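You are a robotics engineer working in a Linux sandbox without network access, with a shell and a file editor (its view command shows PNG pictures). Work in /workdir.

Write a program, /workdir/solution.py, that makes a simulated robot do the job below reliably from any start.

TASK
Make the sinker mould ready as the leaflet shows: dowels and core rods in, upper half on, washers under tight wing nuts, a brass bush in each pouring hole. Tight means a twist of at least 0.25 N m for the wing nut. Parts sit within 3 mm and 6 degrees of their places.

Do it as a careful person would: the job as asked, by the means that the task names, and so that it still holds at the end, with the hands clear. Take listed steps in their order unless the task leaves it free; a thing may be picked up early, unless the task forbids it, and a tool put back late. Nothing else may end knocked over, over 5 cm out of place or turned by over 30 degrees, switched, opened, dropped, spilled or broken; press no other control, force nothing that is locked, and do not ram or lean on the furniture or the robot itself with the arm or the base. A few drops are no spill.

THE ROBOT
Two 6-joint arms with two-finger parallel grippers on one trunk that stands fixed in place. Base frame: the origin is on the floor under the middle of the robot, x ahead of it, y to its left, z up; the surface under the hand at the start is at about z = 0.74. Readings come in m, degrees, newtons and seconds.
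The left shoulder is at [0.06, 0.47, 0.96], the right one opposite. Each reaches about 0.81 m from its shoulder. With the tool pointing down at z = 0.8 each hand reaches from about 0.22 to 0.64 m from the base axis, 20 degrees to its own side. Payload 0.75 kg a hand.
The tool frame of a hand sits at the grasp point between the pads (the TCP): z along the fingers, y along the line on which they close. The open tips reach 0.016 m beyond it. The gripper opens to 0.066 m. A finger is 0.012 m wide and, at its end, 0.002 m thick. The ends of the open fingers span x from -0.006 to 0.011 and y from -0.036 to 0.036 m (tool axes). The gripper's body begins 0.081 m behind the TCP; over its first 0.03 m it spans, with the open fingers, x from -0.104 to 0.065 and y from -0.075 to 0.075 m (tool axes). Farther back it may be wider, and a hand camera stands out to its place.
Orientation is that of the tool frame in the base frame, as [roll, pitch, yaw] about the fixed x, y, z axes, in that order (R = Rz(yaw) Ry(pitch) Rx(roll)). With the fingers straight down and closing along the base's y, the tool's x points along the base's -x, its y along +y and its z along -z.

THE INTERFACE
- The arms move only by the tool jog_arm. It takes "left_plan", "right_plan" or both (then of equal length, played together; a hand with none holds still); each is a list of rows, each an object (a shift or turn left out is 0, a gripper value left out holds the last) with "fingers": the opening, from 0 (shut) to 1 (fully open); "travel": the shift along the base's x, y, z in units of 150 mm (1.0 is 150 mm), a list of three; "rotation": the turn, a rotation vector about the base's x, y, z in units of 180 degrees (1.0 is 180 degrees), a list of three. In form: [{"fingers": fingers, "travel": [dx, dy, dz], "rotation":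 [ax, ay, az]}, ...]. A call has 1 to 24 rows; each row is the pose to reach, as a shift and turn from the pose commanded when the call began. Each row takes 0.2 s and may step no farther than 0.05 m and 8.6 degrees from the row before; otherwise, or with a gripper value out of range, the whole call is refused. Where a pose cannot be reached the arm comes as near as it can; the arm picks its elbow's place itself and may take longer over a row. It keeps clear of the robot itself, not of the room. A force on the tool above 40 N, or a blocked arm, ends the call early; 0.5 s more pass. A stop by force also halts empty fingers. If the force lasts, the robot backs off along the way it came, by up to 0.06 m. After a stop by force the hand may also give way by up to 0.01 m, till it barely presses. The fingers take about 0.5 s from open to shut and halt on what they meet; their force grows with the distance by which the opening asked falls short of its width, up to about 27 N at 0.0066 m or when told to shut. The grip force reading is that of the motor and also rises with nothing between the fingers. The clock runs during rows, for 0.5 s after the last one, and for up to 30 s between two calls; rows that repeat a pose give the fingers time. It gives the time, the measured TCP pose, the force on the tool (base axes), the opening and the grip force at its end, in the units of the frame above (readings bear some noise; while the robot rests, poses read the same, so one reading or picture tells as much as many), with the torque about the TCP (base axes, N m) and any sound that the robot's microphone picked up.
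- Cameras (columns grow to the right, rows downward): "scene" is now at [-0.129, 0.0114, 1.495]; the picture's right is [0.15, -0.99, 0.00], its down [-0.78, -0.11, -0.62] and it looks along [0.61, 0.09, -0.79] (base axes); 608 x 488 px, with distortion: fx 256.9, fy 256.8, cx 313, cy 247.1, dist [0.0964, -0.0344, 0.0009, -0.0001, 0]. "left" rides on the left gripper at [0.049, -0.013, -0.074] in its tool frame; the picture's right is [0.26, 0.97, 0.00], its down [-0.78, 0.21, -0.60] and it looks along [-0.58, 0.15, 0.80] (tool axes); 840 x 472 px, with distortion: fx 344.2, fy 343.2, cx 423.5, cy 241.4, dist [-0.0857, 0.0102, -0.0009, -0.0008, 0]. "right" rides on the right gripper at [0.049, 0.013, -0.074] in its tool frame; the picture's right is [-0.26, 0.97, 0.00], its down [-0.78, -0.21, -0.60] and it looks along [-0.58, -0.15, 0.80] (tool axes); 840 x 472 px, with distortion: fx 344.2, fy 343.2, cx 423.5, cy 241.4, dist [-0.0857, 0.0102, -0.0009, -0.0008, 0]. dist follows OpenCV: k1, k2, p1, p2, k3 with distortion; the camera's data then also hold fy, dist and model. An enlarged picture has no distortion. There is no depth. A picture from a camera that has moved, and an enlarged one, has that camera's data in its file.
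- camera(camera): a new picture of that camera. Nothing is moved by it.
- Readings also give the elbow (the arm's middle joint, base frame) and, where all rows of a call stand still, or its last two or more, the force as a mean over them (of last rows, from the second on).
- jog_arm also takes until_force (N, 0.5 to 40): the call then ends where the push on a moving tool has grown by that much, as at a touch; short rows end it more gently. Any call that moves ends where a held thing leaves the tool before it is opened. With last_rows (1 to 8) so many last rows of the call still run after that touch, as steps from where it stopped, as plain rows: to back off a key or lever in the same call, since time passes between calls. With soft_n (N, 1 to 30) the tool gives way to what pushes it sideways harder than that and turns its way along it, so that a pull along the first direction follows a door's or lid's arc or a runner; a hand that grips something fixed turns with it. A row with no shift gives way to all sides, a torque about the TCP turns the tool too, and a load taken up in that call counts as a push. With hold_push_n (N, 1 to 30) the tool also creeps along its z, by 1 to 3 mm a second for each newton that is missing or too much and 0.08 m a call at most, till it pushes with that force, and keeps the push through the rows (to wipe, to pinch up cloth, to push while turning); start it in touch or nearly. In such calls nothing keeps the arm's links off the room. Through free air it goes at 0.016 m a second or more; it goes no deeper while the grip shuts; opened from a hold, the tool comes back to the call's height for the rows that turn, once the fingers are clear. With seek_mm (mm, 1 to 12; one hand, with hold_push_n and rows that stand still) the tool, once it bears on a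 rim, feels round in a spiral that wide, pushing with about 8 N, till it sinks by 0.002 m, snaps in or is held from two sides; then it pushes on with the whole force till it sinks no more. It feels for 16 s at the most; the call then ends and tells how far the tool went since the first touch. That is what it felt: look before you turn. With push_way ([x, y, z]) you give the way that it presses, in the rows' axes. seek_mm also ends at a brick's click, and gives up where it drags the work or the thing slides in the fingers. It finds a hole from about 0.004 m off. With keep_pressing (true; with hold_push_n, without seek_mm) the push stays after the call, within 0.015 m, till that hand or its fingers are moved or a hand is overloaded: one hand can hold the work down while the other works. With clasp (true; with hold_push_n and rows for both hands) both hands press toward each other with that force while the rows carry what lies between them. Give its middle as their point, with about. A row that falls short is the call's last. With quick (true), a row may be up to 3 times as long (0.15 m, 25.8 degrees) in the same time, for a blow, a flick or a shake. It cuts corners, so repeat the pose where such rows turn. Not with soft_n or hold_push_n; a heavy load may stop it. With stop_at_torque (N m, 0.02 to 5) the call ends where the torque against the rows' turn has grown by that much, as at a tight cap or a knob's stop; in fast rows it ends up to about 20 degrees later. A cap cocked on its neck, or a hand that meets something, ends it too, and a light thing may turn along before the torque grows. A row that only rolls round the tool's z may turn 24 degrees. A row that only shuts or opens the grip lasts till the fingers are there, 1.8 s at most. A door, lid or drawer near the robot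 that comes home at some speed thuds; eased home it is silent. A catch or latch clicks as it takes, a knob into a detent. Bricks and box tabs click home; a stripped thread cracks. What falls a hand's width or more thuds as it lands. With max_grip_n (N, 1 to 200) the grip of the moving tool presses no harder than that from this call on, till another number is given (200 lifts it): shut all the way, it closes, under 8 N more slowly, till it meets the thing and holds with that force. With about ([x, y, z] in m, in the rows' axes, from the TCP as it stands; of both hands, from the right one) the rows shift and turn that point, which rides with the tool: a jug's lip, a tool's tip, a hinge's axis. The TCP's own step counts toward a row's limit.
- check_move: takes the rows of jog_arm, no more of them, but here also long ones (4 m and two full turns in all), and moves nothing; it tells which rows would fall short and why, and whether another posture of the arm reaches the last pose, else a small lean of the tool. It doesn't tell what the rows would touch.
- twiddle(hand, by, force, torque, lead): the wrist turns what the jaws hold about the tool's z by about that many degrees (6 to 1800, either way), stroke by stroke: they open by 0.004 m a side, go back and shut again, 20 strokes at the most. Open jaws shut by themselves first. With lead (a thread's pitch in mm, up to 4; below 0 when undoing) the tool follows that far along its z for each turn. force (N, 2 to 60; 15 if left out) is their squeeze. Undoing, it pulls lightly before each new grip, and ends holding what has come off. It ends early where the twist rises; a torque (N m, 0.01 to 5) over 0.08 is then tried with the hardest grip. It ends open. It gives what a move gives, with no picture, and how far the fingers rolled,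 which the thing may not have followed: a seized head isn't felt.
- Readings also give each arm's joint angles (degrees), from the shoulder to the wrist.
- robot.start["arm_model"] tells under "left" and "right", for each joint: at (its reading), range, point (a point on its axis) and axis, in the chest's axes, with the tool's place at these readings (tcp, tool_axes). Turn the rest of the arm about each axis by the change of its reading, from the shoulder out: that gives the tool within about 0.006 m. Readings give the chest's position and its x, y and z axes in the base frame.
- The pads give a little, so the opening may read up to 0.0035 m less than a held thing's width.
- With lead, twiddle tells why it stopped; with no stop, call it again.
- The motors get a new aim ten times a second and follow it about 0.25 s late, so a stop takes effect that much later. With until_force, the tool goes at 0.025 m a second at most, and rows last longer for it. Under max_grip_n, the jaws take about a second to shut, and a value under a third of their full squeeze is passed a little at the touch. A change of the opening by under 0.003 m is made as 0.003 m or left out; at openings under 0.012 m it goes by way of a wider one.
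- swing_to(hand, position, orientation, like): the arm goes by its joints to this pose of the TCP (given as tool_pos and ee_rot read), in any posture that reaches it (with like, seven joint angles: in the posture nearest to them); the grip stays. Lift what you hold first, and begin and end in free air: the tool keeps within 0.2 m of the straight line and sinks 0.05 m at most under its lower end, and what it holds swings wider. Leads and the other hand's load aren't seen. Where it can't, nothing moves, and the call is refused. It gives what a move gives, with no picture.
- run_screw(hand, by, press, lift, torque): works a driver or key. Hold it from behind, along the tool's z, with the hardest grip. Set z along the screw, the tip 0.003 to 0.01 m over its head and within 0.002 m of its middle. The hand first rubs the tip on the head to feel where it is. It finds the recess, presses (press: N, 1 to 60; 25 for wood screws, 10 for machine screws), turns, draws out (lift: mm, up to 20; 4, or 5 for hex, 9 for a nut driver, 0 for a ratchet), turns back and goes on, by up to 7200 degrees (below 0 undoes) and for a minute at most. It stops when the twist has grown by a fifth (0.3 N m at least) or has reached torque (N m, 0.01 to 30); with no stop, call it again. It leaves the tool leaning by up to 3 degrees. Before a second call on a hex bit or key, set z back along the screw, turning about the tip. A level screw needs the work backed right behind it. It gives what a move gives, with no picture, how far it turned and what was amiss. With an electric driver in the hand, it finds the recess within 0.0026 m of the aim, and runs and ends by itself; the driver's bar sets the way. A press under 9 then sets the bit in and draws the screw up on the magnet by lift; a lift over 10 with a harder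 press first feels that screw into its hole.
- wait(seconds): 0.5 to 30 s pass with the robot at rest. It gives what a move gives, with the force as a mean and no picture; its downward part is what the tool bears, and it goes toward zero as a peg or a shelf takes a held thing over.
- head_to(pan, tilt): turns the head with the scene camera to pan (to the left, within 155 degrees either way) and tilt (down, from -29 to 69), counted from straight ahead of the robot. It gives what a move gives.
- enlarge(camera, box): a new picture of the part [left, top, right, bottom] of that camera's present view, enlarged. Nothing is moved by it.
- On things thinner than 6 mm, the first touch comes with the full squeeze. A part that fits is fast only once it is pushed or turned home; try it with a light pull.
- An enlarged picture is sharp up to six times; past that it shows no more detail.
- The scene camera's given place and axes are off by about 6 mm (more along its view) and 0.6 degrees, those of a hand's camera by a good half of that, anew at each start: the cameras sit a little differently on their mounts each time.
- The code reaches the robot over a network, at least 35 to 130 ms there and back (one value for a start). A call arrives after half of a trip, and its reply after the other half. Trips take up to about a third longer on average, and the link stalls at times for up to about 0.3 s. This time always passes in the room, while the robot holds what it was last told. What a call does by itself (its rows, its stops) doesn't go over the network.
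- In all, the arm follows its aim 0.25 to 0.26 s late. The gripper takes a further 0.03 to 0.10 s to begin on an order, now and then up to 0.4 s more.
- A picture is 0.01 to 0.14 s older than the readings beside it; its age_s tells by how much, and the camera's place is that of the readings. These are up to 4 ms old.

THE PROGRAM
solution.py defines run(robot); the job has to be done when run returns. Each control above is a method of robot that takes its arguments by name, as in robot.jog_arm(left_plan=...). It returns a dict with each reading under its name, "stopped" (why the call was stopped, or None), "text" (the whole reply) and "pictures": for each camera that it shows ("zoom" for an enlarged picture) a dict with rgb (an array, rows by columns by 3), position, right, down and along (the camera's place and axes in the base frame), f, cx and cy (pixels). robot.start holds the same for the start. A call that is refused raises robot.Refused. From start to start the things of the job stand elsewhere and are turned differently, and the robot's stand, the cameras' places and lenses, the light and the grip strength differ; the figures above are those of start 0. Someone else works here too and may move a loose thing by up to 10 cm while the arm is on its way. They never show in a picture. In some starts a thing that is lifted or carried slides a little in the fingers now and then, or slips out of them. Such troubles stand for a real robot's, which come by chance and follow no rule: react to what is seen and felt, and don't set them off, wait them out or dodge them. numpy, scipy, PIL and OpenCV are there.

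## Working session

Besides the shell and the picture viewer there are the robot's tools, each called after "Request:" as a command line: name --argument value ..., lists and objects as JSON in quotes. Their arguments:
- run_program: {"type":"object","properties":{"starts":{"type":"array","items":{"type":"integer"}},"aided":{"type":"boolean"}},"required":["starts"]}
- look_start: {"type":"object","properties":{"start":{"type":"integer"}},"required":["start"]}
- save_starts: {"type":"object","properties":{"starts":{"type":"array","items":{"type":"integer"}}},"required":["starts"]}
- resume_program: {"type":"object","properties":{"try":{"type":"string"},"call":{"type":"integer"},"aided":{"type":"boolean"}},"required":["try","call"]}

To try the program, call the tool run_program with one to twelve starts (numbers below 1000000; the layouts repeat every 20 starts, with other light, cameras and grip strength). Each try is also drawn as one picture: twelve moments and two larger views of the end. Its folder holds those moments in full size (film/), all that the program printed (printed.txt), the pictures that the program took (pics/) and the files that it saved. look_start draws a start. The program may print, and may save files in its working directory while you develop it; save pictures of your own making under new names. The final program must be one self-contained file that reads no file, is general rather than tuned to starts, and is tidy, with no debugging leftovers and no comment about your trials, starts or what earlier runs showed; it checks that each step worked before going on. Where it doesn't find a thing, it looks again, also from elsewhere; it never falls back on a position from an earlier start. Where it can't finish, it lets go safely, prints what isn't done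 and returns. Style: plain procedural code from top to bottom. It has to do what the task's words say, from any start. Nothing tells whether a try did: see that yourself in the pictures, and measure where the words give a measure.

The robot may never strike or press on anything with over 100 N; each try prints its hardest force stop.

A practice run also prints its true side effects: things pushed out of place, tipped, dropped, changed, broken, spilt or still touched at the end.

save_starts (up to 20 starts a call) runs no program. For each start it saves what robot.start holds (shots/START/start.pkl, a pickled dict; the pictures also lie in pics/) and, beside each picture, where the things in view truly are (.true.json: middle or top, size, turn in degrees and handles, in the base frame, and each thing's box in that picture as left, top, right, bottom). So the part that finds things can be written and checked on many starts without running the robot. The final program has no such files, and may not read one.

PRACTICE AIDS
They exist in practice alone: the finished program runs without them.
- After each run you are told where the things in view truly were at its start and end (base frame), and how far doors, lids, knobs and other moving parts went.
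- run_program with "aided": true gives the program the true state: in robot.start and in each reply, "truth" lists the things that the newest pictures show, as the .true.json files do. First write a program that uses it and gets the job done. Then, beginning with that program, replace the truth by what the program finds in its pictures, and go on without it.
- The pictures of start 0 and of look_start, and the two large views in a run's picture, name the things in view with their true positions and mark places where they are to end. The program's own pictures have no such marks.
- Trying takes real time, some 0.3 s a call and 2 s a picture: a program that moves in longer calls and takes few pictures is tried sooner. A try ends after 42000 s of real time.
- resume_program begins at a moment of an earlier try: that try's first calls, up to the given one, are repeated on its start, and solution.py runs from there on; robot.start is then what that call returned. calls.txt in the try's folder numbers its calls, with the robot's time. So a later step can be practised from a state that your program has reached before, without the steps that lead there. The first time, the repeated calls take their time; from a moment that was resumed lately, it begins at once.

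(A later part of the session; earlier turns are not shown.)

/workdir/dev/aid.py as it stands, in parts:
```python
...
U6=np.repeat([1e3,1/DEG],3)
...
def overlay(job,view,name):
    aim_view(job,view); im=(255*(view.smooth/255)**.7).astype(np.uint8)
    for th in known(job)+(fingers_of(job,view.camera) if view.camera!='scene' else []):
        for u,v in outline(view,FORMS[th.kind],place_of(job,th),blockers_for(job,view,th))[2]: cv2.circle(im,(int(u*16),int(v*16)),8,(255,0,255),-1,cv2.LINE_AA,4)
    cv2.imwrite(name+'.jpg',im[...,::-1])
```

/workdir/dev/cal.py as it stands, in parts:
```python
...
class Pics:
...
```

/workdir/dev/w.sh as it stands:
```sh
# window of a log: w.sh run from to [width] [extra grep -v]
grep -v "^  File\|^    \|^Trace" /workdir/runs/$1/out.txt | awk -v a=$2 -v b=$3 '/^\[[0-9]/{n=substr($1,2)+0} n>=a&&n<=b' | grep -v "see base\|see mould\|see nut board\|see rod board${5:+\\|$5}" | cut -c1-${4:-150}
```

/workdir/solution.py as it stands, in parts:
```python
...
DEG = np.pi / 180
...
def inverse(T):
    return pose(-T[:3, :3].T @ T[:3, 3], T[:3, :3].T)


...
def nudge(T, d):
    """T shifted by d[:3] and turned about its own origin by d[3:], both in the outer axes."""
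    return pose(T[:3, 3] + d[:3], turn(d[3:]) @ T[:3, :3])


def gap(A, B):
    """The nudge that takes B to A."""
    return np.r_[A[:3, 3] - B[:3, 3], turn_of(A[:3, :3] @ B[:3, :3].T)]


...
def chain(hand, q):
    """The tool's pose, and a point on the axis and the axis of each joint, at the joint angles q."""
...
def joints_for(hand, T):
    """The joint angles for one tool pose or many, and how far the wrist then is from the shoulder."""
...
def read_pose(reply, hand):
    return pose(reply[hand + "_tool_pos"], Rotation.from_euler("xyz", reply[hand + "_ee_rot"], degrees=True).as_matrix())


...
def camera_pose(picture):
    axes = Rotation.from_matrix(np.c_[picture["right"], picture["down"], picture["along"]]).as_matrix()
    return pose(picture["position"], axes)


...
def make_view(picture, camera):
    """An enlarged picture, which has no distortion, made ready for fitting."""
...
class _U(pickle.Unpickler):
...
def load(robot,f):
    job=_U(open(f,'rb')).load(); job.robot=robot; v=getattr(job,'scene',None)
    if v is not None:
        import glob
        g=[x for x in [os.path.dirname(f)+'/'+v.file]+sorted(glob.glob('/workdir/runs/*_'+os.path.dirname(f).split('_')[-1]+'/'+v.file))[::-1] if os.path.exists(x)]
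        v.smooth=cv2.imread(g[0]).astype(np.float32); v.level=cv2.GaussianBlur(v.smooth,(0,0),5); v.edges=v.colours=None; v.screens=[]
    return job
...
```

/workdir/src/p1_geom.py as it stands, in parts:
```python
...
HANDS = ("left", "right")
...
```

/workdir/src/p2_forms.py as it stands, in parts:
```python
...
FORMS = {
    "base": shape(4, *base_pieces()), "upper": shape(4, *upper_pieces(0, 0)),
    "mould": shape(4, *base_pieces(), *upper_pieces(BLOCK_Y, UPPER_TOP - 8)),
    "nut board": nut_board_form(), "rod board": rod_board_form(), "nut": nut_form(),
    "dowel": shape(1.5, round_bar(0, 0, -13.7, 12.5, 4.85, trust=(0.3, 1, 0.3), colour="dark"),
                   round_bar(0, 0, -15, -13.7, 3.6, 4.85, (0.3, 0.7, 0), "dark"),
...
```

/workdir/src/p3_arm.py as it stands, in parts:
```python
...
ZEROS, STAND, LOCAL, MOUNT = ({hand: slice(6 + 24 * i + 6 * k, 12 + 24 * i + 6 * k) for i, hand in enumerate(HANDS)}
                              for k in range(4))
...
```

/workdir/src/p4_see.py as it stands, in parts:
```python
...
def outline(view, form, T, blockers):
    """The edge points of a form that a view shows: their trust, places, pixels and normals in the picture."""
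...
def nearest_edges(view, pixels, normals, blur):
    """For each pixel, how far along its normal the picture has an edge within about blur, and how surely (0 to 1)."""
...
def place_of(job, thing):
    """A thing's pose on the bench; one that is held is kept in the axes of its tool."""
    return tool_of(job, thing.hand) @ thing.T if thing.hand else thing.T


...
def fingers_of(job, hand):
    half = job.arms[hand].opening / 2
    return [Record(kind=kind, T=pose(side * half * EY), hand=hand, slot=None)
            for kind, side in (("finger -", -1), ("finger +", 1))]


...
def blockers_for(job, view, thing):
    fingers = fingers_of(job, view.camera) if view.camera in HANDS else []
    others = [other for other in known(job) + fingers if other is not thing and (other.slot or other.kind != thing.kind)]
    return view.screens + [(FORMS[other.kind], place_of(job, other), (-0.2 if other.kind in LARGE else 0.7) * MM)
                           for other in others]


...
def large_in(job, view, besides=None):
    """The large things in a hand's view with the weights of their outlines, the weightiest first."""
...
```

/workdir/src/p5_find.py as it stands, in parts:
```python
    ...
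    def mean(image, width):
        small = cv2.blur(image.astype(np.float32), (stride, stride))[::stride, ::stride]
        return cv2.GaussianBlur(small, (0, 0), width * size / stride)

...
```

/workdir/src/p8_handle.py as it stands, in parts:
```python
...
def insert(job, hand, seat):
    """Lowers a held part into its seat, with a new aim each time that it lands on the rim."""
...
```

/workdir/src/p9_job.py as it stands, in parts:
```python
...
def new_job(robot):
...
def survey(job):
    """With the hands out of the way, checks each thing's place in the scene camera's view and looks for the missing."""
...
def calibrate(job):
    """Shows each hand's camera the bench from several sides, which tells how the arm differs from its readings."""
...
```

View /workdir/m.png

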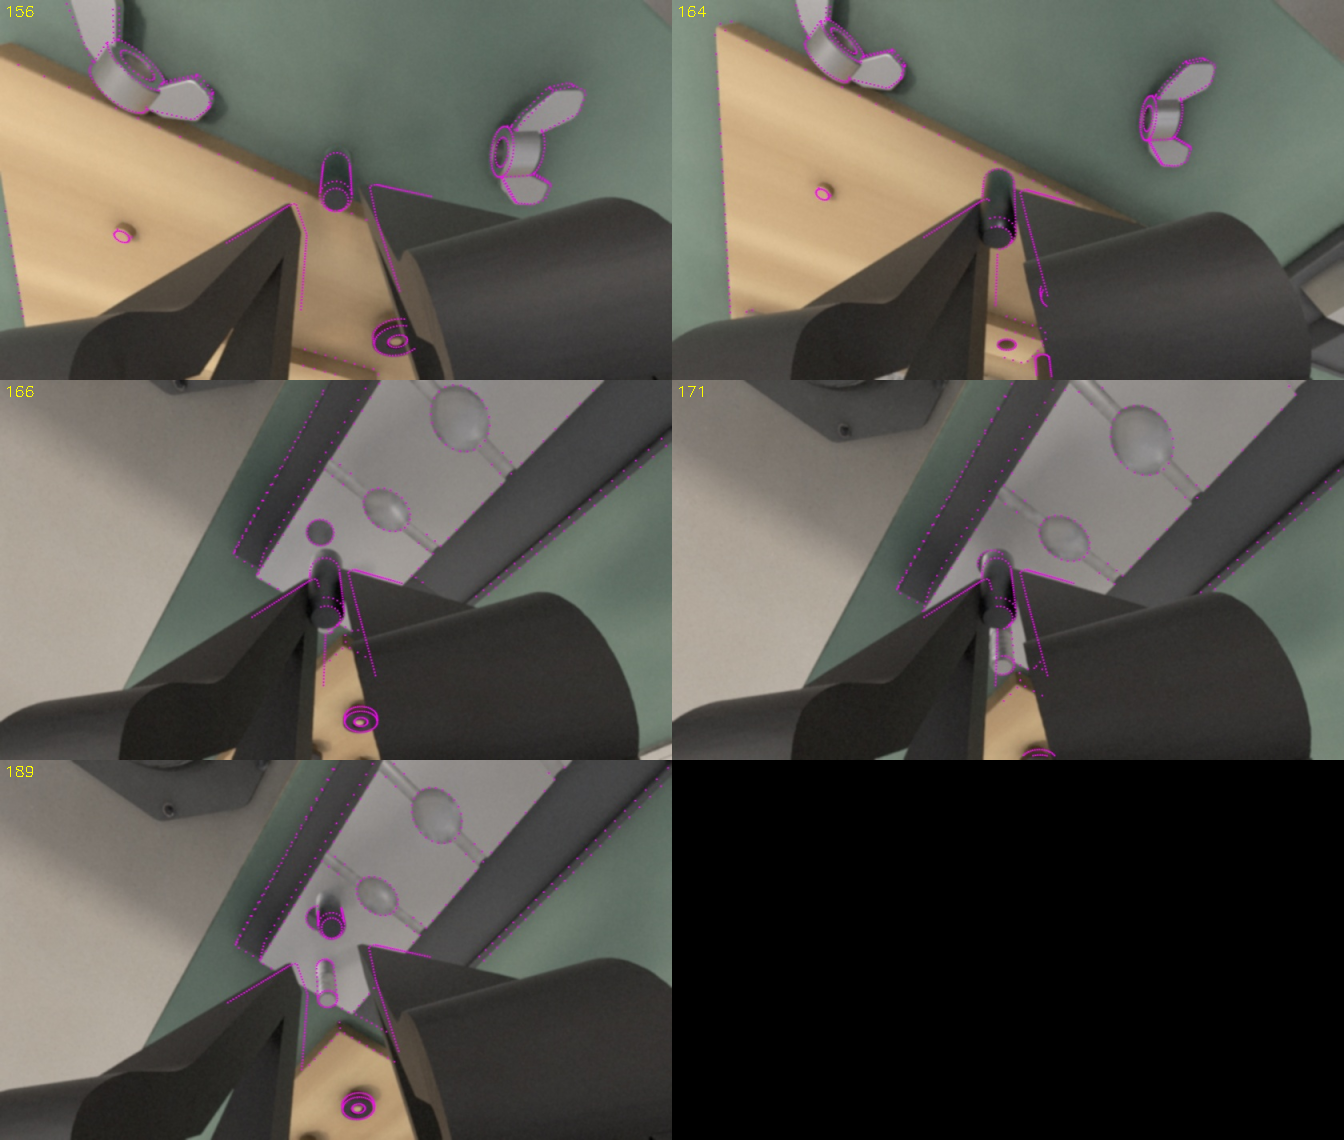

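```bash
cd /workdir; cat dev/cal.py; cat dev/aid.py; cat src/p3_arm.py
```

```text
import sys,glob,json,pickle,time; sys.path.insert(0,'/workdir')
import solution as S
from solution import *
ST=pickle.load(open('/workdir/runs/034_start106/log.pkl','rb'))[0][2]
class Pics:
    def __init__(s,d): s.f=[f for f in sorted(glob.glob(d+'/pics/*.json')) if not '/000_' in f]; s.start=ST
    def nxt(s,name):
        f=s.f.pop(0); p=json.load(open(f)); p['rgb']=cv2.imread(f[:-4]+'png')[...,::-1].copy(); return dict(pictures={name:p})
    def camera(s,**k): return s.nxt('scene')
    def enlarge(s,**k): return s.nxt('zoom')
S.park=S.travel=lambda *a:None
st=S.study; acc=[]
def study(job,view,*a,**k):
    f=st(job,view,*a,**k); acc.append((view.camera,sum(x.weight*x.support for x in f),sum(x.weight for x in f))); return f
S.study=study
if __name__=='__main__':
  for d in sys.argv[1:]:
    job=new_job(Pics(d)); job.arms['left'].opening=job.arms['right'].opening=.066; acc.clear(); survey(job); t=time.time(); calibrate(job)
    print(d[-3:],round(time.time()-t),len(missing(job)),*[h[0]+str([round(sum(a[1] for a in g)/(1+sum(a[2] for a in g)),2) for A in [[a for a in acc if a[0]==h]] for g in [A[i:i+5] for i in range(0,len(A),5)]]).replace('np.float64','').replace('(','').replace(')','')+str((job.error[ZEROS[h]]/DEG).round(1)[3:]) for h in HANDS],flush=True)

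# ---- practice helpers
np.set_printoptions(precision=2,suppress=True,linewidth=200)
import pickle,time,os
U6=np.repeat([1e3,1/DEG],3)
NAMES={'sinker mould base':'base','core rod':'rod','brass sprue bush':'bush','upper mould half':'upper','steel dowel':'dowel','thick washer':'washer','wing nut':'nut'}
def ori(p,yaw=0,tilt=0): return pose(p)@spin(2,yaw*DEG)@spin(1,tilt*DEG)@DOWN
class _P(pickle.Pickler):
    def persistent_id(s,o): return 'R' if o is Record else None
class _U(pickle.Unpickler):
    def persistent_load(s,i): return Record
def _n(job): return getattr(job.robot,'_n',0)
def save(job,name):
    r,v=job.robot,getattr(job,'scene',None); job.robot=None
    if v is not None:
        if not hasattr(v,'file'): v.file=f'scene{getattr(r,"_n",0)}.jpg'; cv2.imwrite(v.file,v.smooth.astype(np.uint8),[1,97]); v.dir=os.getcwd()
        job.scene=Record(**{k:x for k,x in vars(v).items() if k not in('smooth','level','edges','colours')})
    _P(open(name+'.pkl','wb')).dump(job); job.robot,job.scene=r,v
def load(robot,f):
    job=_U(open(f,'rb')).load(); job.robot=robot; v=getattr(job,'scene',None)
    if v is not None:
        import glob
        g=[x for x in [os.path.dirname(f)+'/'+v.file]+sorted(glob.glob('/workdir/runs/*_'+os.path.dirname(f).split('_')[-1]+'/'+v.file))[::-1] if os.path.exists(x)]
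        v.smooth=cv2.imread(g[0]).astype(np.float32); v.level=cv2.GaussianBlur(v.smooth,(0,0),5); v.edges=v.colours=None; v.screens=[]
    return job
def overlay(job,view,name):
    aim_view(job,view); im=(255*(view.smooth/255)**.7).astype(np.uint8)
    for th in known(job)+(fingers_of(job,view.camera) if view.camera!='scene' else []):
        for u,v in outline(view,FORMS[th.kind],place_of(job,th),blockers_for(job,view,th))[2]: cv2.circle(im,(int(u*16),int(v*16)),8,(255,0,255),-1,cv2.LINE_AA,4)
    cv2.imwrite(name+'.jpg',im[...,::-1])

# ---------------------------------------------------------------- the arms

SHOULDER = {"left": np.array([0.06, 0.47, 0.96]), "right": np.array([0.06, -0.47, 0.96])}
UPPER_ARM, FOREARM, WRIST_TO_TCP = np.array([0.06, 0, 0.3]), 0.3, 0.2
JOINT_AXES = (2, 1, 1, 0, 1, 0)
JOINT_LOW, JOINT_HIGH = np.array([[-100, -70, 20, -130, 10, -174], [100, 70, 165, 130, 124, 174]]) * DEG
LONGEST_REACH = 0.599
STIFFNESS = np.array([43, 265, 227, 10, 37, 10.4])
FRICTION_LAG = np.array([0.11, 1.1, 0.45, 0.1, 0.25, 0.15]) * DEG
DOWN = spin(1, np.pi)


def chain(hand, q):
    """The tool's pose, and a point on the axis and the axis of each joint, at the joint angles q."""
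    links = (SHOULDER[hand], 0 * EX, UPPER_ARM, FOREARM * EX, 0 * EX, 0 * EX)
    T, points, axes = np.eye(4), [], []
    for link, axis, angle in zip(links, JOINT_AXES, q - [0, 0, np.pi / 2, 0, 0, 0]):
        T = T @ pose(link) @ spin(axis, angle)
        points.append(T[:3, 3])
        axes.append(T[:3, axis])
    return T @ pose(WRIST_TO_TCP * EX) @ spin(1, np.pi / 2), np.array(points), np.array(axes)


def joints_for(hand, T):
    """The joint angles for one tool pose or many, and how far the wrist then is from the shoulder."""
    wrist = T[..., :3, 3] - WRIST_TO_TCP * T[..., :3, 2] - SHOULDER[hand]
    reach = np.linalg.norm(wrist, axis=-1)
    upper, crook = np.linalg.norm(UPPER_ARM), np.arctan2(UPPER_ARM[0], UPPER_ARM[2])
    waist = np.arctan2(wrist[..., 1], wrist[..., 0])
    shoulder = (np.arctan2(np.hypot(wrist[..., 0], wrist[..., 1]), wrist[..., 2]) - crook
                - np.arccos(np.clip((upper ** 2 + reach ** 2 - FOREARM ** 2) / (2 * upper * reach), -1, 1)))
    elbow = np.pi + crook - np.arccos(np.clip((upper ** 2 + FOREARM ** 2 - reach ** 2) / (2 * upper * FOREARM), -1, 1))
    M = spin(1, np.pi / 2 - shoulder - elbow) @ spin(2, -waist) @ T @ spin(1, -np.pi / 2)
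    return np.stack([waist, shoulder, elbow, np.arctan2(M[..., 1, 0], -M[..., 2, 0]),
                     np.arccos(np.clip(M[..., 0, 0], -1, 1)), np.arctan2(M[..., 0, 1], M[..., 0, 2])], -1), reach


def yielding(hand, q, load, pull=(0, 0, 0)):
    """How far the joints give way under the arm's weight, a load (kg) and a pull (N) that the tool exerts."""
    T, points, axes = chain(hand, q)
    torque = np.zeros(6)
    for place, count, force in ((points[2], 2, 16.6 * EZ), (points[3], 3, 4.9 * EZ),
                                (T[:3, 3], 6, (0.7 + 9.8 * load) * EZ + pull)):
        torque[:count] += (axes[:count] * np.cross(place - points[:count], force)).sum(1)
    return torque / STIFFNESS


# The filter's state: the scene camera's error, then for each arm the errors of its joints' zeros, of its stand,
# what is left over near its present posture and the error of its camera's mount, then a nudge for each thing.
SCENE = slice(0, 6)
ZEROS, STAND, LOCAL, MOUNT = ({hand: slice(6 + 24 * i + 6 * k, 12 + 24 * i + 6 * k) for i, hand in enumerate(HANDS)}
                              for k in range(4))
FIRST_THING = 54
LOCAL_DOUBT = doubt(0.45, 0.13)


def stand_of(job, hand):
    return nudge(pose(SHOULDER[hand]), job.error[STAND[hand]]) @ pose(-SHOULDER[hand])


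def tool_of(job, hand, q=None):
    """Where the tool truly is when the joints read q, or now."""
    q = job.arms[hand].q if q is None else q
    return nudge(stand_of(job, hand) @ chain(hand, q + job.error[ZEROS[hand]])[0], job.error[LOCAL[hand]])


def readings_for(job, hand, T):
    """What the joints read with the tool truly at one pose or many, and the wrist's reach."""
    local = job.error[LOCAL[hand]]
    T = np.array(T)
    T[..., :3, :3] = turn(-local[3:]) @ T[..., :3, :3]
    T[..., :3, 3] -= local[:3]
    q, reach = joints_for(hand, inverse(stand_of(job, hand)) @ T)
    return q - job.error[ZEROS[hand]], reach


def solve(job, hand, T):
    q, reach = readings_for(job, hand, T)
    if np.any(reach > LONGEST_REACH) or np.any(q < JOINT_LOW) or np.any(q > JOINT_HIGH):
        raise Trouble(f"out of the {hand} hand's reach")
    return q


def tool_sway(job, hand, point):
    """How errors of the state nudge the tool, about point."""
    T, points, axes = chain(hand, job.arms[hand].q + job.error[ZEROS[hand]])
    M = np.zeros((6, len(job.P)))
    M[:, ZEROS[hand]] = np.vstack([np.cross(axes, point - points).T, axes.T])
    M[:, STAND[hand]] = lever(SHOULDER[hand], point)
    M[:, LOCAL[hand]] = lever(T[:3, 3], point)
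    return M


def loosen(job, hand, keep):
    """Forgets all but the share keep of what is known about the arm's error near its last posture."""
    part = LOCAL[hand]
    job.error[part] *= keep
    job.P[part] *= keep
    job.P[:, part] *= keep
    job.P[part, part] += (1 - keep ** 2) * LOCAL_DOUBT


def note_posture(job, hand, T):
    arm = job.arms[hand]
    moved = gap(T, arm.read)
    loosen(job, hand, np.exp(-np.linalg.norm(moved[:3]) / 0.25 - np.linalg.norm(moved[3:]) / 1.5))
    arm.read, arm.q = T, joints_for(hand, T)[0]


def read_pose(reply, hand):
    return pose(reply[hand + "_tool_pos"], Rotation.from_euler("xyz", reply[hand + "_ee_rot"], degrees=True).as_matrix())


def note_readings(job, reply):
    for hand, arm in job.arms.items():
        note_posture(job, hand, read_pose(reply, hand))
        arm.opening, arm.force = reply[hand + "_opening"], np.array(reply[hand + "_wrist_force"])
        arm.torque = -arm.read[:3, 2] @ reply[hand + "_moment"]
```

```bash
cd /workdir; cat > dev/cal2.py <<'E'
import sys; sys.path.insert(0,'/workdir/dev')
from cal import *
views=[]
hv=S.hand_view
def hand_view(job,hand): v=hv(job,hand); views.append(v); return v
S.hand_view=hand_view
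for d in sys.argv[1:]:
    views.clear(); job=new_job(Pics(d)); job.arms['left'].opening=job.arms['right'].opening=.066; survey(job); calibrate(job); out=[]
    for h in HANDS:
        sup=[]
        for v in views:
            if v.camera!=h: continue
            large_in(job,v)
            for f in fingers_of(job,h):
                tr,pt,px,nr=outline(v,FORMS[f.kind],place_of(job,f),blockers_for(job,v,f))
                off,sure=nearest_edges(v,px,nr,1.2); sup.append(tr@sure/tr.sum())
            last=v
        overlay(job,last,f'/tmp/f_{d[-3:]}{h[0]}')
        out.append(f"{h[0]} {np.mean(np.reshape(sup,(-1,2)),0).round(2)} {(job.error[MOUNT[h]]*U6).round(1)} sd {(np.sqrt(np.diag(job.P)[MOUNT[h]])*U6).round(2)[:3]}")
    print(d[-3:],*out,flush=True)
E
(python3 dev/cal2.py runs/034_start{101,102,103,104,105,106} > /tmp/a.txt 2>&1 &  python3 dev/cal2.py runs/034_start{108,110,111,113,114,115} > /tmp/b.txt 2>&1; wait); cat /tmp/a.txt /tmp/b.txt
```

```text
101 l [0.83 0.84] [-0.3  1.7 -2.7  0.   0.3  0.1] sd [0.14 0.22 0.17] r [0.83 0.83] [-0.8 -2.3 -0.6 -0.2  0.3 -0. ] sd [0.14 0.21 0.16]
102 l [0.83 0.85] [ 2.8  1.2 -6.8 -0.5 -0.1 -0.1] sd [0.15 0.21 0.17] r [0.85 0.79] [-2.8  2.2 -1.9  0.2 -0.1  0.4] sd [0.15 0.21 0.17]
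103 l [0.83 0.85] [ 5.5 -2.6 -0.4 -0.1  0.  -0.3] sd [0.16 0.22 0.18] r [0.83 0.79] [-1.8 -1.9 -0.8 -0.  -0.1  0.2] sd [0.15 0.21 0.17]
104 l [0.84 0.84] [ 2.3 -0.3  1.7 -0.2 -0.1  0.1] sd [0.14 0.22 0.17] r [0.84 0.81] [-0.7  0.2  5.3  0.1 -0.1  0.3] sd [0.13 0.21 0.16]
105 l [0.84 0.85] [ 1.6  2.3 -2.8 -0.1  0.2 -0. ] sd [0.15 0.22 0.17] r [0.85 0.77] [ 0.5 -3.1 -4.3 -0.1  0.   0.2] sd [0.15 0.22 0.17]
106 l [0.84 0.85] [-0.9 -3.9  0.8  0.3 -0.1 -0.1] sd [0.14 0.2  0.17] r [0.84 0.82] [ 5.5  1.4 -5.1 -0.1  0.3  0.3] sd [0.15 0.22 0.18]
108 l [0.85 0.85] [ 4.6  0.5 -7.4 -0.2 -0.3 -0.2] sd [0.14 0.21 0.18] r [0.85 0.84] [ 0.6  0.3  2.3 -0.3  0.2  0.1] sd [0.12 0.19 0.16]
110 l [0.84 0.85] [-0.4 -1.2  2.4  0.2 -0.2  0. ] sd [0.13 0.2  0.16] r [0.84 0.76] [-6.9 -0.8  7.2  0.   0.2  0.2] sd [0.11 0.18 0.15]
111 l [0.83 0.85] [-2.1 -0.  -1.2 -0.2 -0.3  0.2] sd [0.14 0.2  0.16] r [0.85 0.79] [-0.8 -1.5 -2.9  0.2  0.  -0. ] sd [0.15 0.23 0.18]
113 l [0.84 0.84] [ 3.9  0.3 -3.5  0.2 -0.1 -0.4] sd [0.14 0.21 0.17] r [0.84 0.83] [ 1.1  2.8 -6.1 -0.2  0.3 -0.2] sd [0.14 0.2  0.18]
114 l [0.83 0.84] [ 1.8 -4.2 -5.  -0.1 -0.1 -0. ] sd [0.15 0.21 0.18] r [0.85 0.79] [-3.3 -0.1 -1.9  0.1 -0.1  0. ] sd [0.13 0.19 0.17]
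115 l [0.85 0.83] [-4.4 -0.5  4.2 -0.2 -0.   0.1] sd [0.13 0.18 0.15] r [0.85 0.82] [ 0.1 -3.7  8.  -0.1 -0.1 -0.1] sd [0.12 0.2  0.15]
```

```bash
cd /workdir; cat > dev/mnt.py <<'E'
import sys,glob,re; sys.path.insert(0,'/workdir')
from solution import *
from solution import _U
for d in sys.argv[1:]:
    fs=sorted(glob.glob(d+'/c*.pkl'),key=lambda f:int(re.findall(r'c(\d+)\.pkl',f)[0]))
    print(d[-3:])
    for f in [fs[1],fs[len(fs)//2],fs[-1]]:
        j=_U(open(f,'rb')).load()
        print('  ',f.split('/')[-1],*[(j.error[MOUNT[h]]*U6).round(1) for h in HANDS],(np.sqrt(np.diag(j.P)[MOUNT['right']])*U6).round(2))
E
python3 dev/mnt.py runs/034_start{102,111,114,110,113}; grep CALIB runs/034_start102/out.txt
```

```text
102
   c75.pkl [ 1.6  0.3 -7.3 -0.5  0.  -0.1] [-4.3 -1.4  4.1  0.1 -0.1 -0.7] [0.1  0.15 0.11 0.07 0.06 0.06]
   c152.pkl [ 1.5  0.3 -7.4 -0.5  0.1 -0.1] [-4.3 -1.4  4.1  0.1 -0.1 -0.7] [0.1  0.15 0.11 0.07 0.06 0.06]
   c252.pkl [ 1.5  0.3 -7.4 -0.5  0.1 -0.1] [-4.3 -1.2  3.9  0.2  0.1 -0.7] [0.08 0.12 0.1  0.06 0.05 0.06]
111
   c74.pkl [-3.5  1.  -2.1  0.1 -0.1  0.2] [-0.6 -1.8 -3.6  0.3  0.  -0.2] [0.11 0.17 0.12 0.07 0.07 0.07]
   c859.pkl [-3.5  0.6 -2.1 -0.1 -0.1  0.1] [-0.7 -1.7 -3.5  0.3  0.1 -0.1] [0.05 0.07 0.06 0.03 0.03 0.03]
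   c1596.pkl [-3.4  0.5 -2.  -0.1 -0.1  0.1] [-0.7 -1.7 -3.5  0.3  0.1 -0.1] [0.04 0.06 0.05 0.03 0.03 0.03]
114
   c74.pkl [ 1.1 -3.4 -5.3 -0.1 -0.  -0. ] [-5.5 -4.4  4.8 -0.  -0.  -1.2] [0.09 0.15 0.11 0.07 0.06 0.06]
   c535.pkl [ 1.  -3.4 -5.3 -0.1  0.  -0.1] [-5.5 -4.2  5.   0.  -0.  -1.2] [0.06 0.09 0.08 0.04 0.04 0.04]
   c1057.pkl [ 1.2 -3.3 -5.3 -0.  -0.1 -0. ] [-3.5 -0.1 -2.1  0.1 -0.1 -0. ] [0.08 0.12 0.1  0.05 0.05 0.05]
110
   c74.pkl [-1.2 -0.1  2.1  0.3 -0.2  0.1] [-7.  -0.8  6.6  0.1  0.3  0.2] [0.08 0.13 0.1  0.06 0.06 0.06]
   c657.pkl [-1.3 -0.2  2.   0.3 -0.1  0.1] [-7.  -0.9  6.5  0.   0.3  0.2] [0.06 0.09 0.08 0.04 0.04 0.04]
   c1498.pkl [-1.3 -0.2  2.   0.3 -0.1  0. ] [-7.1 -0.8  6.5  0.1  0.3  0.3] [0.04 0.06 0.06 0.03 0.03 0.03]
113
   c74.pkl [ 3.6  0.5 -3.8  0.2 -0.1 -0.3] [ 0.8  2.8 -6.2 -0.2  0.3 -0. ] [0.11 0.16 0.12 0.07 0.06 0.06]
   c633.pkl [ 3.5  0.5 -3.9  0.2  0.  -0.3] [ 0.8  2.7 -6.3 -0.3  0.4 -0.1] [0.08 0.12 0.1  0.05 0.05 0.05]
   c1486.pkl [ 3.5  0.6 -3.9  0.3  0.  -0.3] [ 0.8  2.8 -6.4 -0.2  0.4  0. ] [0.05 0.07 0.07 0.03 0.03 0.04]
```

```bash
cd /workdir; cat > /tmp/t.py <<'E'
import sys,glob,re,pickle; sys.path.insert(0,'/workdir')
from solution import *
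ref={}
for s in (106,101,110,111,113,114,115):
    L=pickle.load(open(f'/workdir/runs/034_start{s}/log.pkl','rb')); st=L[0][2]; o=[]
    for h in HANDS:
        m=inverse(read_pose(st,h))@camera_pose(st['pictures'][h]); ref.setdefault(h,m)
        ms=[]
        for a,b in zip(L,L[1:]):
            if b[0]=='enlarge' and b[1]['camera']==h and h+'_tool_pos' in a[2]:
                ms.append(gap(inverse(read_pose(a[2],h))@camera_pose(b[2]['pictures']['zoom']),ref[h])*U6)
        o+=[(gap(m,ref[h])*U6).round(1),np.median(ms,0).round(1),np.std(ms,0).round(1)]
    print(s,*o)
print(L[0][2]['pictures']['left']); print([k for k in L[30][2]], L[30][2]['pictures'])
E
python3 /tmp/t.py
```

```text
106 [0. 0. 0. 0. 0. 0.] [ 0.4  0.2  0.2 -0.   0.   0. ] [0.5 0.4 0.3 0.1 0.  0. ] [0. 0. 0. 0. 0. 0.] [ 0.1 -0.3  0.1 -0.   0.   0. ] [0.4 0.2 0.2 0.  0.  0. ]
101 [ 0.9 -0.5  0.2 -0.   0.   0.1] [ 0.7 -0.3  0.3 -0.   0.1  0. ] [0.4 0.4 0.3 0.1 0.1 0. ] [-0.2  0.2 -0.  -0.   0.1  0. ] [-0.1 -0.1  0.1 -0.1  0.   0. ] [0.4 0.3 0.2 0.1 0.1 0. ]
110 [ 0.8 -0.8  0.1  0.  -0.   0. ] [ 0.6 -0.4  0.5 -0.  -0.  -0. ] [0.5 0.7 0.2 0.1 0.1 0. ] [ 0.1  0.1  0.7  0.  -0.1  0. ] [-0.1 -0.1  0.4  0.  -0.  -0. ] [0.4 0.4 0.3 0.1 0.1 0. ]
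111 [ 1.2 -0.6  0.4 -0.1 -0.   0. ] [ 0.8 -0.5  0.4 -0.1  0.   0.1] [0.6 0.5 0.3 0.1 0.1 0. ] [-0.1  0.1  0.6 -0.1 -0.1  0.1] [-0.3 -0.2  0.3 -0.  -0.1  0.1] [0.3 0.4 0.3 0.1 0.1 0.1]
113 [ 0.3 -0.3  0.2 -0.1 -0.  -0.1] [ 0.2 -0.1  0.4 -0.   0.  -0.1] [0.5 0.4 0.3 0.1 0.  0. ] [ 0.3 -0.   0.1 -0.  -0.  -0.2] [ 0.  -0.3  0.3 -0.1  0.  -0.1] [0.3 0.3 0.3 0.  0.1 0.1]
114 [ 0.7 -0.7  0.1  0.   0.   0.1] [ 0.5 -0.2  0.2 -0.   0.   0. ] [0.4 0.4 0.2 0.1 0.1 0. ] [ 0.2  0.1  0.2  0.  -0.   0. ] [-0.  -0.2 -0.  -0.  -0.   0. ] [0.3 0.3 0.2 0.1 0.1 0. ]
115 [-0.4 -0.4  0.5 -0.   0.1  0. ] [ 0.2 -0.   0.5 -0.   0.1 -0. ] [0.6 0.5 0.4 0.  0.1 0. ] [ 0.1 -0.4  0.3 -0.   0.1 -0. ] [ 0.  -0.1  0.3 -0.1 -0.  -0. ] [0.4 0.4 0.2 0.1 0.  0. ]
{'position': array([0.33, 0.26, 1.1 ]), 'right': array([-0.26,  0.97,  0.01]), 'down': array([0.78, 0.2 , 0.59]), 'along': array([ 0.57,  0.16, -0.81]), 'f': 344.2, 'cx': 423.5, 'cy': 241.4, 'fy': 343.2, 'dist': array([-0.09,  0.01, -0.  , -0.  ,  0.  ]), 'model': 'radial', 'age_s': 0.023}
['stopped', 'text', 'time', 'left_tool_pos', 'left_ee_rot', 'left_wrist_force', 'left_moment', 'left_opening', 'left_finger_force', 'left_joint angles', 'left_elbow', 'right_tool_pos', 'right_ee_rot', 'right_wrist_force', 'right_moment', 'right_opening', 'right_finger_force', 'right_joint angles', 'right_elbow', "right joints allow a turn about the tool's z of", 'chest position', 'chest axes', 'head pan, tilt', 'truth', 'pictures'] {}
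```

```bash
cd /workdir; cat > /tmp/t.py <<'E'
import sys,glob,re,pickle; sys.path.insert(0,'/workdir')
from solution import *
np.set_printoptions(precision=5)
L=pickle.load(open(f'/workdir/runs/034_start111/log.pkl','rb')); st=L[0][2]
print(st['pictures']['left']['position'],st['pictures']['left']['right'],st['left_tool_pos'],st['left_ee_rot'])
h='left'; m0=inverse(read_pose(st,h))@camera_pose(st['pictures'][h]);n=0
for i,(a,b,c) in enumerate(zip(L,L[1:],L[2:])):
    if b[0]=='enlarge' and b[1]['camera']==h and h+'_tool_pos' in a[2]:
        n+=1
        if n%4==0 and n<90: print(i,a[0],b[2]['pictures']['zoom']['position'],b[2]['pictures']['zoom']['age_s'],(gap(inverse(read_pose(a[2],h))@camera_pose(b[2]['pictures']['zoom']),m0)*U6).round(2),[k for k in b[2] if k not in('pictures',)] if n==4 else '')
E
python3 /tmp/t.py
```

```text
[0.2741 0.1331 1.0758] [-0.2535  0.9673  0.0124] [0.3228, 0.1472, 1.0027] [179.4, -0.3, 179.9]
25 jog_arm [0.4145 0.3186 0.9888] 0.139 [ 0.04  0.3   0.26  0.06 -0.03  0.04] ['stopped', 'text', '1.25 times; it has an f, cx and cy of its own', 'truth']
59 jog_arm [0.4924 0.2924 0.9024] 0.106 [-0.53 -0.17 -0.5   0.03  0.    0.07] 
67 jog_arm [0.3745 0.4034 0.8971] 0.137 [-0.38 -0.12 -0.09 -0.05 -0.08 -0.01] 
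75 jog_arm [0.3288 0.095  0.8829] 0.11 [ 0.28  0.25 -0.06  0.08 -0.08  0.05] 
96 jog_arm [0.3126 0.4871 0.8852] 0.131 [-0.46  0.13 -0.31 -0.02 -0.09  0.04] 
247 jog_arm [0.2992 0.0445 0.899 ] 0.137 [-0.08 -0.28  0.17 -0.08 -0.01 -0.02] 
276 jog_arm [0.3951 0.2528 0.9072] 0.134 [-0.13 -0.23  0.18 -0.05 -0.08 -0.02] 
294 swing_to [0.3004 0.0452 0.874 ] 0.124 [-0.18  0.    0.2   0.03 -0.07  0.01] 
318 jog_arm [0.3771 0.2041 0.8918] 0.132 [ 0.07  0.02  0.01 -0.06 -0.03  0.03] 
332 jog_arm [0.3353 0.4824 0.8916] 0.121 [-0.06  0.02  0.29 -0.   -0.06 -0.01] 
350 swing_to [0.3586 0.0141 0.8672] 0.125 [-1.09  1.02  0.03  0.1   0.11  0.09] 
377 jog_arm [0.4215 0.397  0.9022] 0.11 [-1.22  0.67 -0.38  0.04  0.18  0.01] 
398 jog_arm [0.3118 0.3948 0.8471] 0.115 [ 0.78  0.53 -0.78  0.14  0.04  0.14] 
415 swing_to [ 0.2463 -0.0841  0.8289] 0.111 [ 0.61 -0.14 -0.19  0.03 -0.1   0.12] 
518 jog_arm [0.327  0.11   0.9357] 0.11 [-0.85 -0.08  0.17 -0.    0.08 -0.01] 
542 jog_arm [0.3269 0.1112 0.9363] 0.107 [-0.66 -0.22 -0.07 -0.06  0.01  0.01] 
964 jog_arm [0.396  0.0572 0.9076] 0.117 [-0.05  1.08  0.36  0.13 -0.05 -0.01] 
993 swing_to [0.3237 0.0734 0.8835] 0.116 [ 0.14  0.41 -0.04 -0.16  0.02 -0.03] 
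1023 swing_to [0.3221 0.0763 0.8852] 0.106 [ 0.05 -0.19 -0.05 -0.02 -0.06  0.01] 
1052 swing_to [0.3208 0.0786 0.8866] 0.108 [ 0.29  0.04 -0.05 -0.02 -0.05 -0.01] 
1075 jog_arm [0.4879 0.4191 0.8876] 0.109 [-0.25 -0.04  0.03  0.02 -0.02 -0.01] 
1113 jog_arm [0.3434 0.1083 0.9317] 0.134 [-1.33 -0.01  0.18  0.02  0.07  0.07] 
```

```bash
cd /workdir; cat > /tmp/t.py <<'E'
import sys; sys.path.insert(0,'/workdir/dev')
from cal import *
from solution import _U
for d,c in (('runs/034_start102','c75'),('runs/034_start114','c74')):
    job=_U(open(f'{d}/{c}.pkl','rb')).load()
    fs=sorted(glob.glob(d+'/pics/*.json'))
    for f in fs[14:30]:
        p=json.load(open(f)); p['rgb']=cv2.imread(f[:-4]+'png')[...,::-1].copy()
        if p['position'][2]>1.3: continue
        h='left' if fs.index(f)<19 else 'right'
        v=make_view(p,h); job.arms[h].opening=.066; large_in(job,v); sup=[]
        for g in fingers_of(job,h):
            tr,pt,px,nr=outline(v,FORMS[g.kind],place_of(job,g),blockers_for(job,v,g))
            off,sure=nearest_edges(v,px,nr,1.2); sup.append((round(float(tr@sure/tr.sum()),2),int(tr.sum())))
        print(f[-16:],h,sup)
        if fs.index(f) in(19,21): overlay(job,v,f'/tmp/g{d[-3:]}_{fs.index(f)}')
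        if fs.index(f)>22: break
E
python3 /tmp/t.py; python3 -c "
import cv2,numpy as np
a=[cv2.imread(f'/tmp/{n}.jpg')[150:] for n in ('g102_19','f_102r','g114_19','f_114r')]
cv2.imwrite('/workdir/m.png',np.vstack([np.hstack(a[:2]),np.hstack(a[2:])]))"
```

```text
cs/023_zoom.json left [(0.81, 67), (0.85, 67)]
cs/025_zoom.json left [(0.85, 67), (0.85, 67)]
cs/028_zoom.json left [(0.79, 67), (0.85, 67)]
cs/030_zoom.json left [(0.85, 67), (0.85, 67)]
cs/033_zoom.json left [(0.85, 67), (0.85, 67)]
cs/037_zoom.json right [(0.83, 67), (0.6, 67)]
cs/039_zoom.json right [(0.84, 67), (0.63, 67)]
cs/042_zoom.json right [(0.84, 67), (0.64, 67)]
cs/044_zoom.json right [(0.84, 67), (0.66, 67)]
cs/047_zoom.json right [(0.84, 67), (0.64, 67)]
cs/022_zoom.json left [(0.77, 67), (0.82, 67)]
cs/024_zoom.json left [(0.84, 67), (0.85, 67)]
cs/027_zoom.json left [(0.85, 67), (0.85, 67)]
cs/029_zoom.json left [(0.85, 67), (0.84, 67)]
cs/032_zoom.json left [(0.83, 67), (0.85, 67)]
cs/036_zoom.json right [(0.81, 67), (0.59, 67)]
cs/038_zoom.json right [(0.84, 67), (0.63, 67)]
cs/041_zoom.json right [(0.84, 67), (0.65, 67)]
cs/043_zoom.json right [(0.84, 67), (0.64, 67)]
cs/046_zoom.json right [(0.84, 67), (0.66, 67)]
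```

View /workdir/m.png

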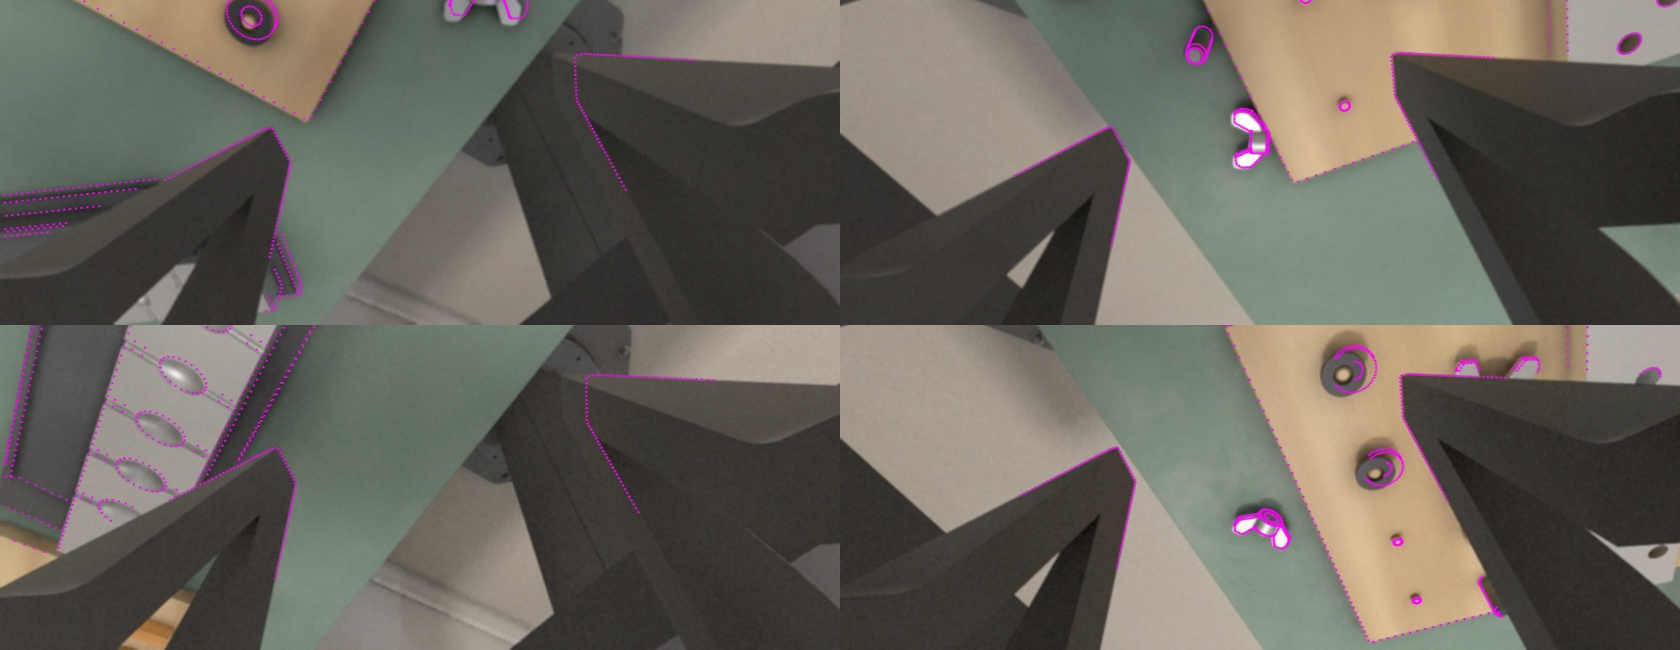

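```bash
cd /workdir; cat > /tmp/t.py <<'E'
import sys,glob,re,pickle; sys.path.insert(0,'/workdir')
from solution import *
for s in (111,113):
  L=pickle.load(open(f'/workdir/runs/034_start{s}/log.pkl','rb')); st=L[0][2]
  for h in HANDS:
    P=[(a[2],camera_pose(b[2]['pictures']['zoom'])) for a,b in zip(L,L[1:]) if b[0]=='enlarge' and b[1]['camera']==h and h+'_tool_pos' in a[2]]
    m0=inverse(read_pose(st,h))@P[0][1]@inverse(P[0][1])@camera_pose(st['pictures'][h])
    m=nudge(m0,np.mean([gap(inverse(read_pose(a,h))@c,m0) for a,c in P],0))
    e1=[];e2=[];e3=[]
    for a,c in P:
        q1=joints_for(h,read_pose(a,h))[0]; q2=joints_for(h,c@inverse(m))[0]
        e1.append(chain(h,q1)[1][2]-a[h+'_elbow']); e2.append(chain(h,q2)[1][2]-a[h+'_elbow']); e3.append((q2-q1)/DEG)
    print(s,h,len(P),np.std(e1,0)*1e3,np.std(e2,0)*1e3,np.std(e3,0),(m[:3,3]*1e3).round(2))
E
python3 /tmp/t.py
```

```text
111 left 151 [0.33 0.33 0.36] [0.41 0.38 0.45] [0.06 0.09 0.16 0.08 0.12 0.13] [ 48.58 -13.2  -72.95]
111 right 104 [0.28 0.31 0.34] [0.34 0.34 0.36] [0.04 0.06 0.1  0.08 0.11 0.09] [ 48.33  12.92 -72.75]
113 left 137 [0.34 0.34 0.31] [0.4  0.39 0.4 ] [0.05 0.07 0.13 0.07 0.1  0.08] [ 48.23 -12.91 -72.95]
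113 right 98 [0.36 0.33 0.31] [0.39 0.35 0.39] [0.04 0.06 0.11 0.06 0.09 0.09] [ 48.61  12.84 -72.75]
```

```bash
cd /workdir; cat > dev/ins.py <<'E'
import sys,glob,re,collections
R=collections.defaultdict(list)
for f in sorted(glob.glob(f'/workdir/runs/{sys.argv[1]}_*/out.txt')):
    kind=None;n0=None
    for l in open(f):
        m=re.match(r'\[(\d+)\]',l); n=int(m[1]) if m else n
        if ' PICK ' in l: kind=l.split()[2].split('#')[0]
        if 'INSERT' in l: n0=n
        elif n0 and ('jaws' in l or l.startswith('!!')): R[kind].append(str(n-n0)+('!' if l.startswith('!!') else '')); n0=None
for k,v in R.items(): print(k,' '.join(v))
E
python3 dev/ins.py 034; bash dev/w.sh 034_start111 1470 1610 130 "UNSEATED\|misfit" | tail -60
```

```text
dowel 18 18 23 16! 18 14 13 41 22 15 16 18 13 18 18 12 16 15 21 15 19
rod 37 15 17 114 57 15 26 21 18 17 12 127! 21 14 21 71 16 2! 16 10 21 16 11 98! 52 60 27 29 126! 61 21 14 37 24 21 16 52 20 17 14
upper 55 39 29 59 31 43 28
washer 28 16 16 13 14 17 19 44 14 11 16 18 10 20
nut 19 19 18 16 22 26 24 20 17 22 20 17 16
bush 23 95 21 12 25 15 12 17 22 20 17 46 18 121! 69 18 20 16 31 39 43 130! 19 17 14 17 29 23 17 12 30 17 17
!! the bush does not go in
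[1478] CLEAR
[1481]   see bush held 0.62 w68 [0.3, -0.0, -1.2, 0.9, -0.9, -0.3] err[-4.9, -0.7, 0.3] tilt 2/74
[1481] SET DOWN [510.0, 80.0, 751.0] [0. 0. 1.] q [-31.  55.  67. -44.  47.  53.]
[1484]   see bush held 0.57 w68 [-0.0, -0.1, -0.0, -1.1, 0.4, 0.5] err[-4.8, 0.1, 1.1] tilt 1/76
[1491]   jaws 31.6 -> 31.6 N 0.0
[1493]   see bush  0.57 w73 [-0.9, -7.7, -0.8, -11.3, 3.9, -0.0] err[-4.4, -0.8, -0.8] tilt 12/90
[1505] SURVEY doubts []
[1505] PICK bush#16 [509.7, 68.9, 748.4] up [0.13, -0.16, 0.98] left grip 39 cost 2.5/1.7
[1508]   see bush  0.52 w63 [1.0, -1.0, -3.0, -2.9, -0.7, 0.8] err[-3.3, -3.2, -5.7] tilt 15/90
[1510]   see bush  0.51 w64 [-1.1, -1.3, -2.7, -6.2, -0.1, 0.4] err[-4.4, -4.5, -8.4] tilt 21/90
[1511]   jaws 31.6 -> 31.6 N 0.0
[1516]   jaws 0.0 -> 26.1 N 21.8
[1517]   jaws 31.6 -> 32.2 N 0.0
!! the fingers missed the bush
[1517] CLEAR
[1532] SURVEY doubts []
[1534] inspect bush#16 True [510.2, 66.9, 744.8] [-1.7, 3.8, 6.8] err[-5.5, 0.7, 0.6] tilt 89/90
[1534] PICK bush#16 [508.5, 70.7, 751.6] up [0.01, 1.0, 0.02] left grip 56 cost 11.4/1.5
[1537]   see bush  0.81 w88 [0.2, -0.3, -0.3, 0.2, 0.4, -0.1] err[-5.3, 0.4, 0.3] tilt 89/90
[1539]   see bush  0.82 w87 [-0.2, 0.0, -0.0, -0.0, 0.0, -0.1] err[-5.5, 0.4, 0.2] tilt 89/90
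[1540]   jaws 31.6 -> 31.9 N 0.0
[1547]   jaws 0.0 -> 21.2 N 21.6
[1549]   see bush held 0.81 w78 [0.4, -0.0, 0.2, 0.1, -0.1, -0.4] err[-6.2, 0.5, 0.2] tilt 90/91
[1549] SET DOWN [400.0, 330.0, 762.9] [1. 0. 0.] q [-25.  32. 104.  10.  57.  27.]
[1553]   see bush held 0.80 w78 [0.0, 0.0, -0.1, -0.2, -0.2, 0.9] err[-6.5, 0.2, -0.5] tilt 90/90
[1558]   jaws 31.6 -> 32.2 N 0.1
[1560]   see bush  0.81 w88 [-0.1, -0.8, 0.1, -0.1, -0.1, 0.7] err[-5.8, 0.6, -0.1] tilt 90/90
[1560] PICK bush#16 [400.2, 329.6, 762.9] up [1.0, -0.0, -0.0] left grip 28 cost 5.1/2.8
[1563]   see bush  0.82 w86 [-0.4, 0.3, -0.2, -0.3, -0.2, 0.2] err[-6.2, 0.9, -0.3] tilt 90/90
[1565]   see bush  0.81 w85 [0.1, -0.0, 0.0, 0.0, 0.0, 0.2] err[-6.1, 0.9, -0.2] tilt 90/90
[1566]   jaws 31.6 -> 32.2 N 0.0
[1571]   jaws 0.0 -> 20.9 N 22.3
[1573]   see bush held 0.82 w69 [0.8, 0.0, 0.2, -0.8, 1.4, 0.7] err[-6.6, 0.7, -0.4] tilt 93/91
[1573] INSERT [34.0, 18.0, 51.4]
[1576]   see bush held 0.83 w68 [-0.0, -0.1, 0.1, -0.1, -0.1, 0.1] err[-5.5, 0.0, 0.8] tilt 0/1
[1581]   see bush held 0.83 w60 [0.1, 0.0, -0.0, 0.1, 0.1, -0.1] err[-5.6, 1.0, 0.4] tilt 0/1
[1592]   jaws 31.6 -> 31.9 N 0.0
[1594]   see bush  0.81 w66 [0.3, -0.1, 0.7, 0.9, -0.1, -0.0] err[-5.1, 1.0, 1.1] tilt 1/0
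[1594] SEATED bush#16 [0.1, 0.3, 0.7] 0.9
[1596]   see bush  0.81 w71 [0.2, -0.2, 1.6, -0.3, -0.2, -0.0] err[-5.1, 0.9, 2.0] tilt 0/0
[1596] SEATED bush#17 [0.2, 0.2, 1.6] 0.4
[1596]   see bush  0.83 w73 [-2.0, -0.4, 1.0, -0.1, -0.7, 0.0] err[-5.2, 0.6, -6.6] tilt 1/180
[1596] SEATED bush#15 [0.4, -1.9, 1.0] 0.7
[1596]   see bush  0.83 w75 [0.4, 0.0, 0.2, 0.6, -0.1, -0.0] err[-4.9, 0.1, 0.6] tilt 1/0
[1596] SEATED bush#19 [-0.0, 0.4, 0.2] 0.6
[1596]   see bush  0.82 w54 [0.5, -0.0, 0.6, 0.7, 0.3, 0.0] err[-4.8, 1.0, 1.0] tilt 1/0
[1596] SEATED bush#16 [0.0, 0.5, 0.6] 0.8
[1596]   see bush  0.83 w56 [0.3, -0.0, 0.7, 0.5, 0.4, 0.0] err[-4.9, 1.0, 1.1] tilt 1/0
[1596] SEATED bush#18 [0.0, 0.3, 0.7] 0.6
[1596] CLEAR
The mould is ready.
```

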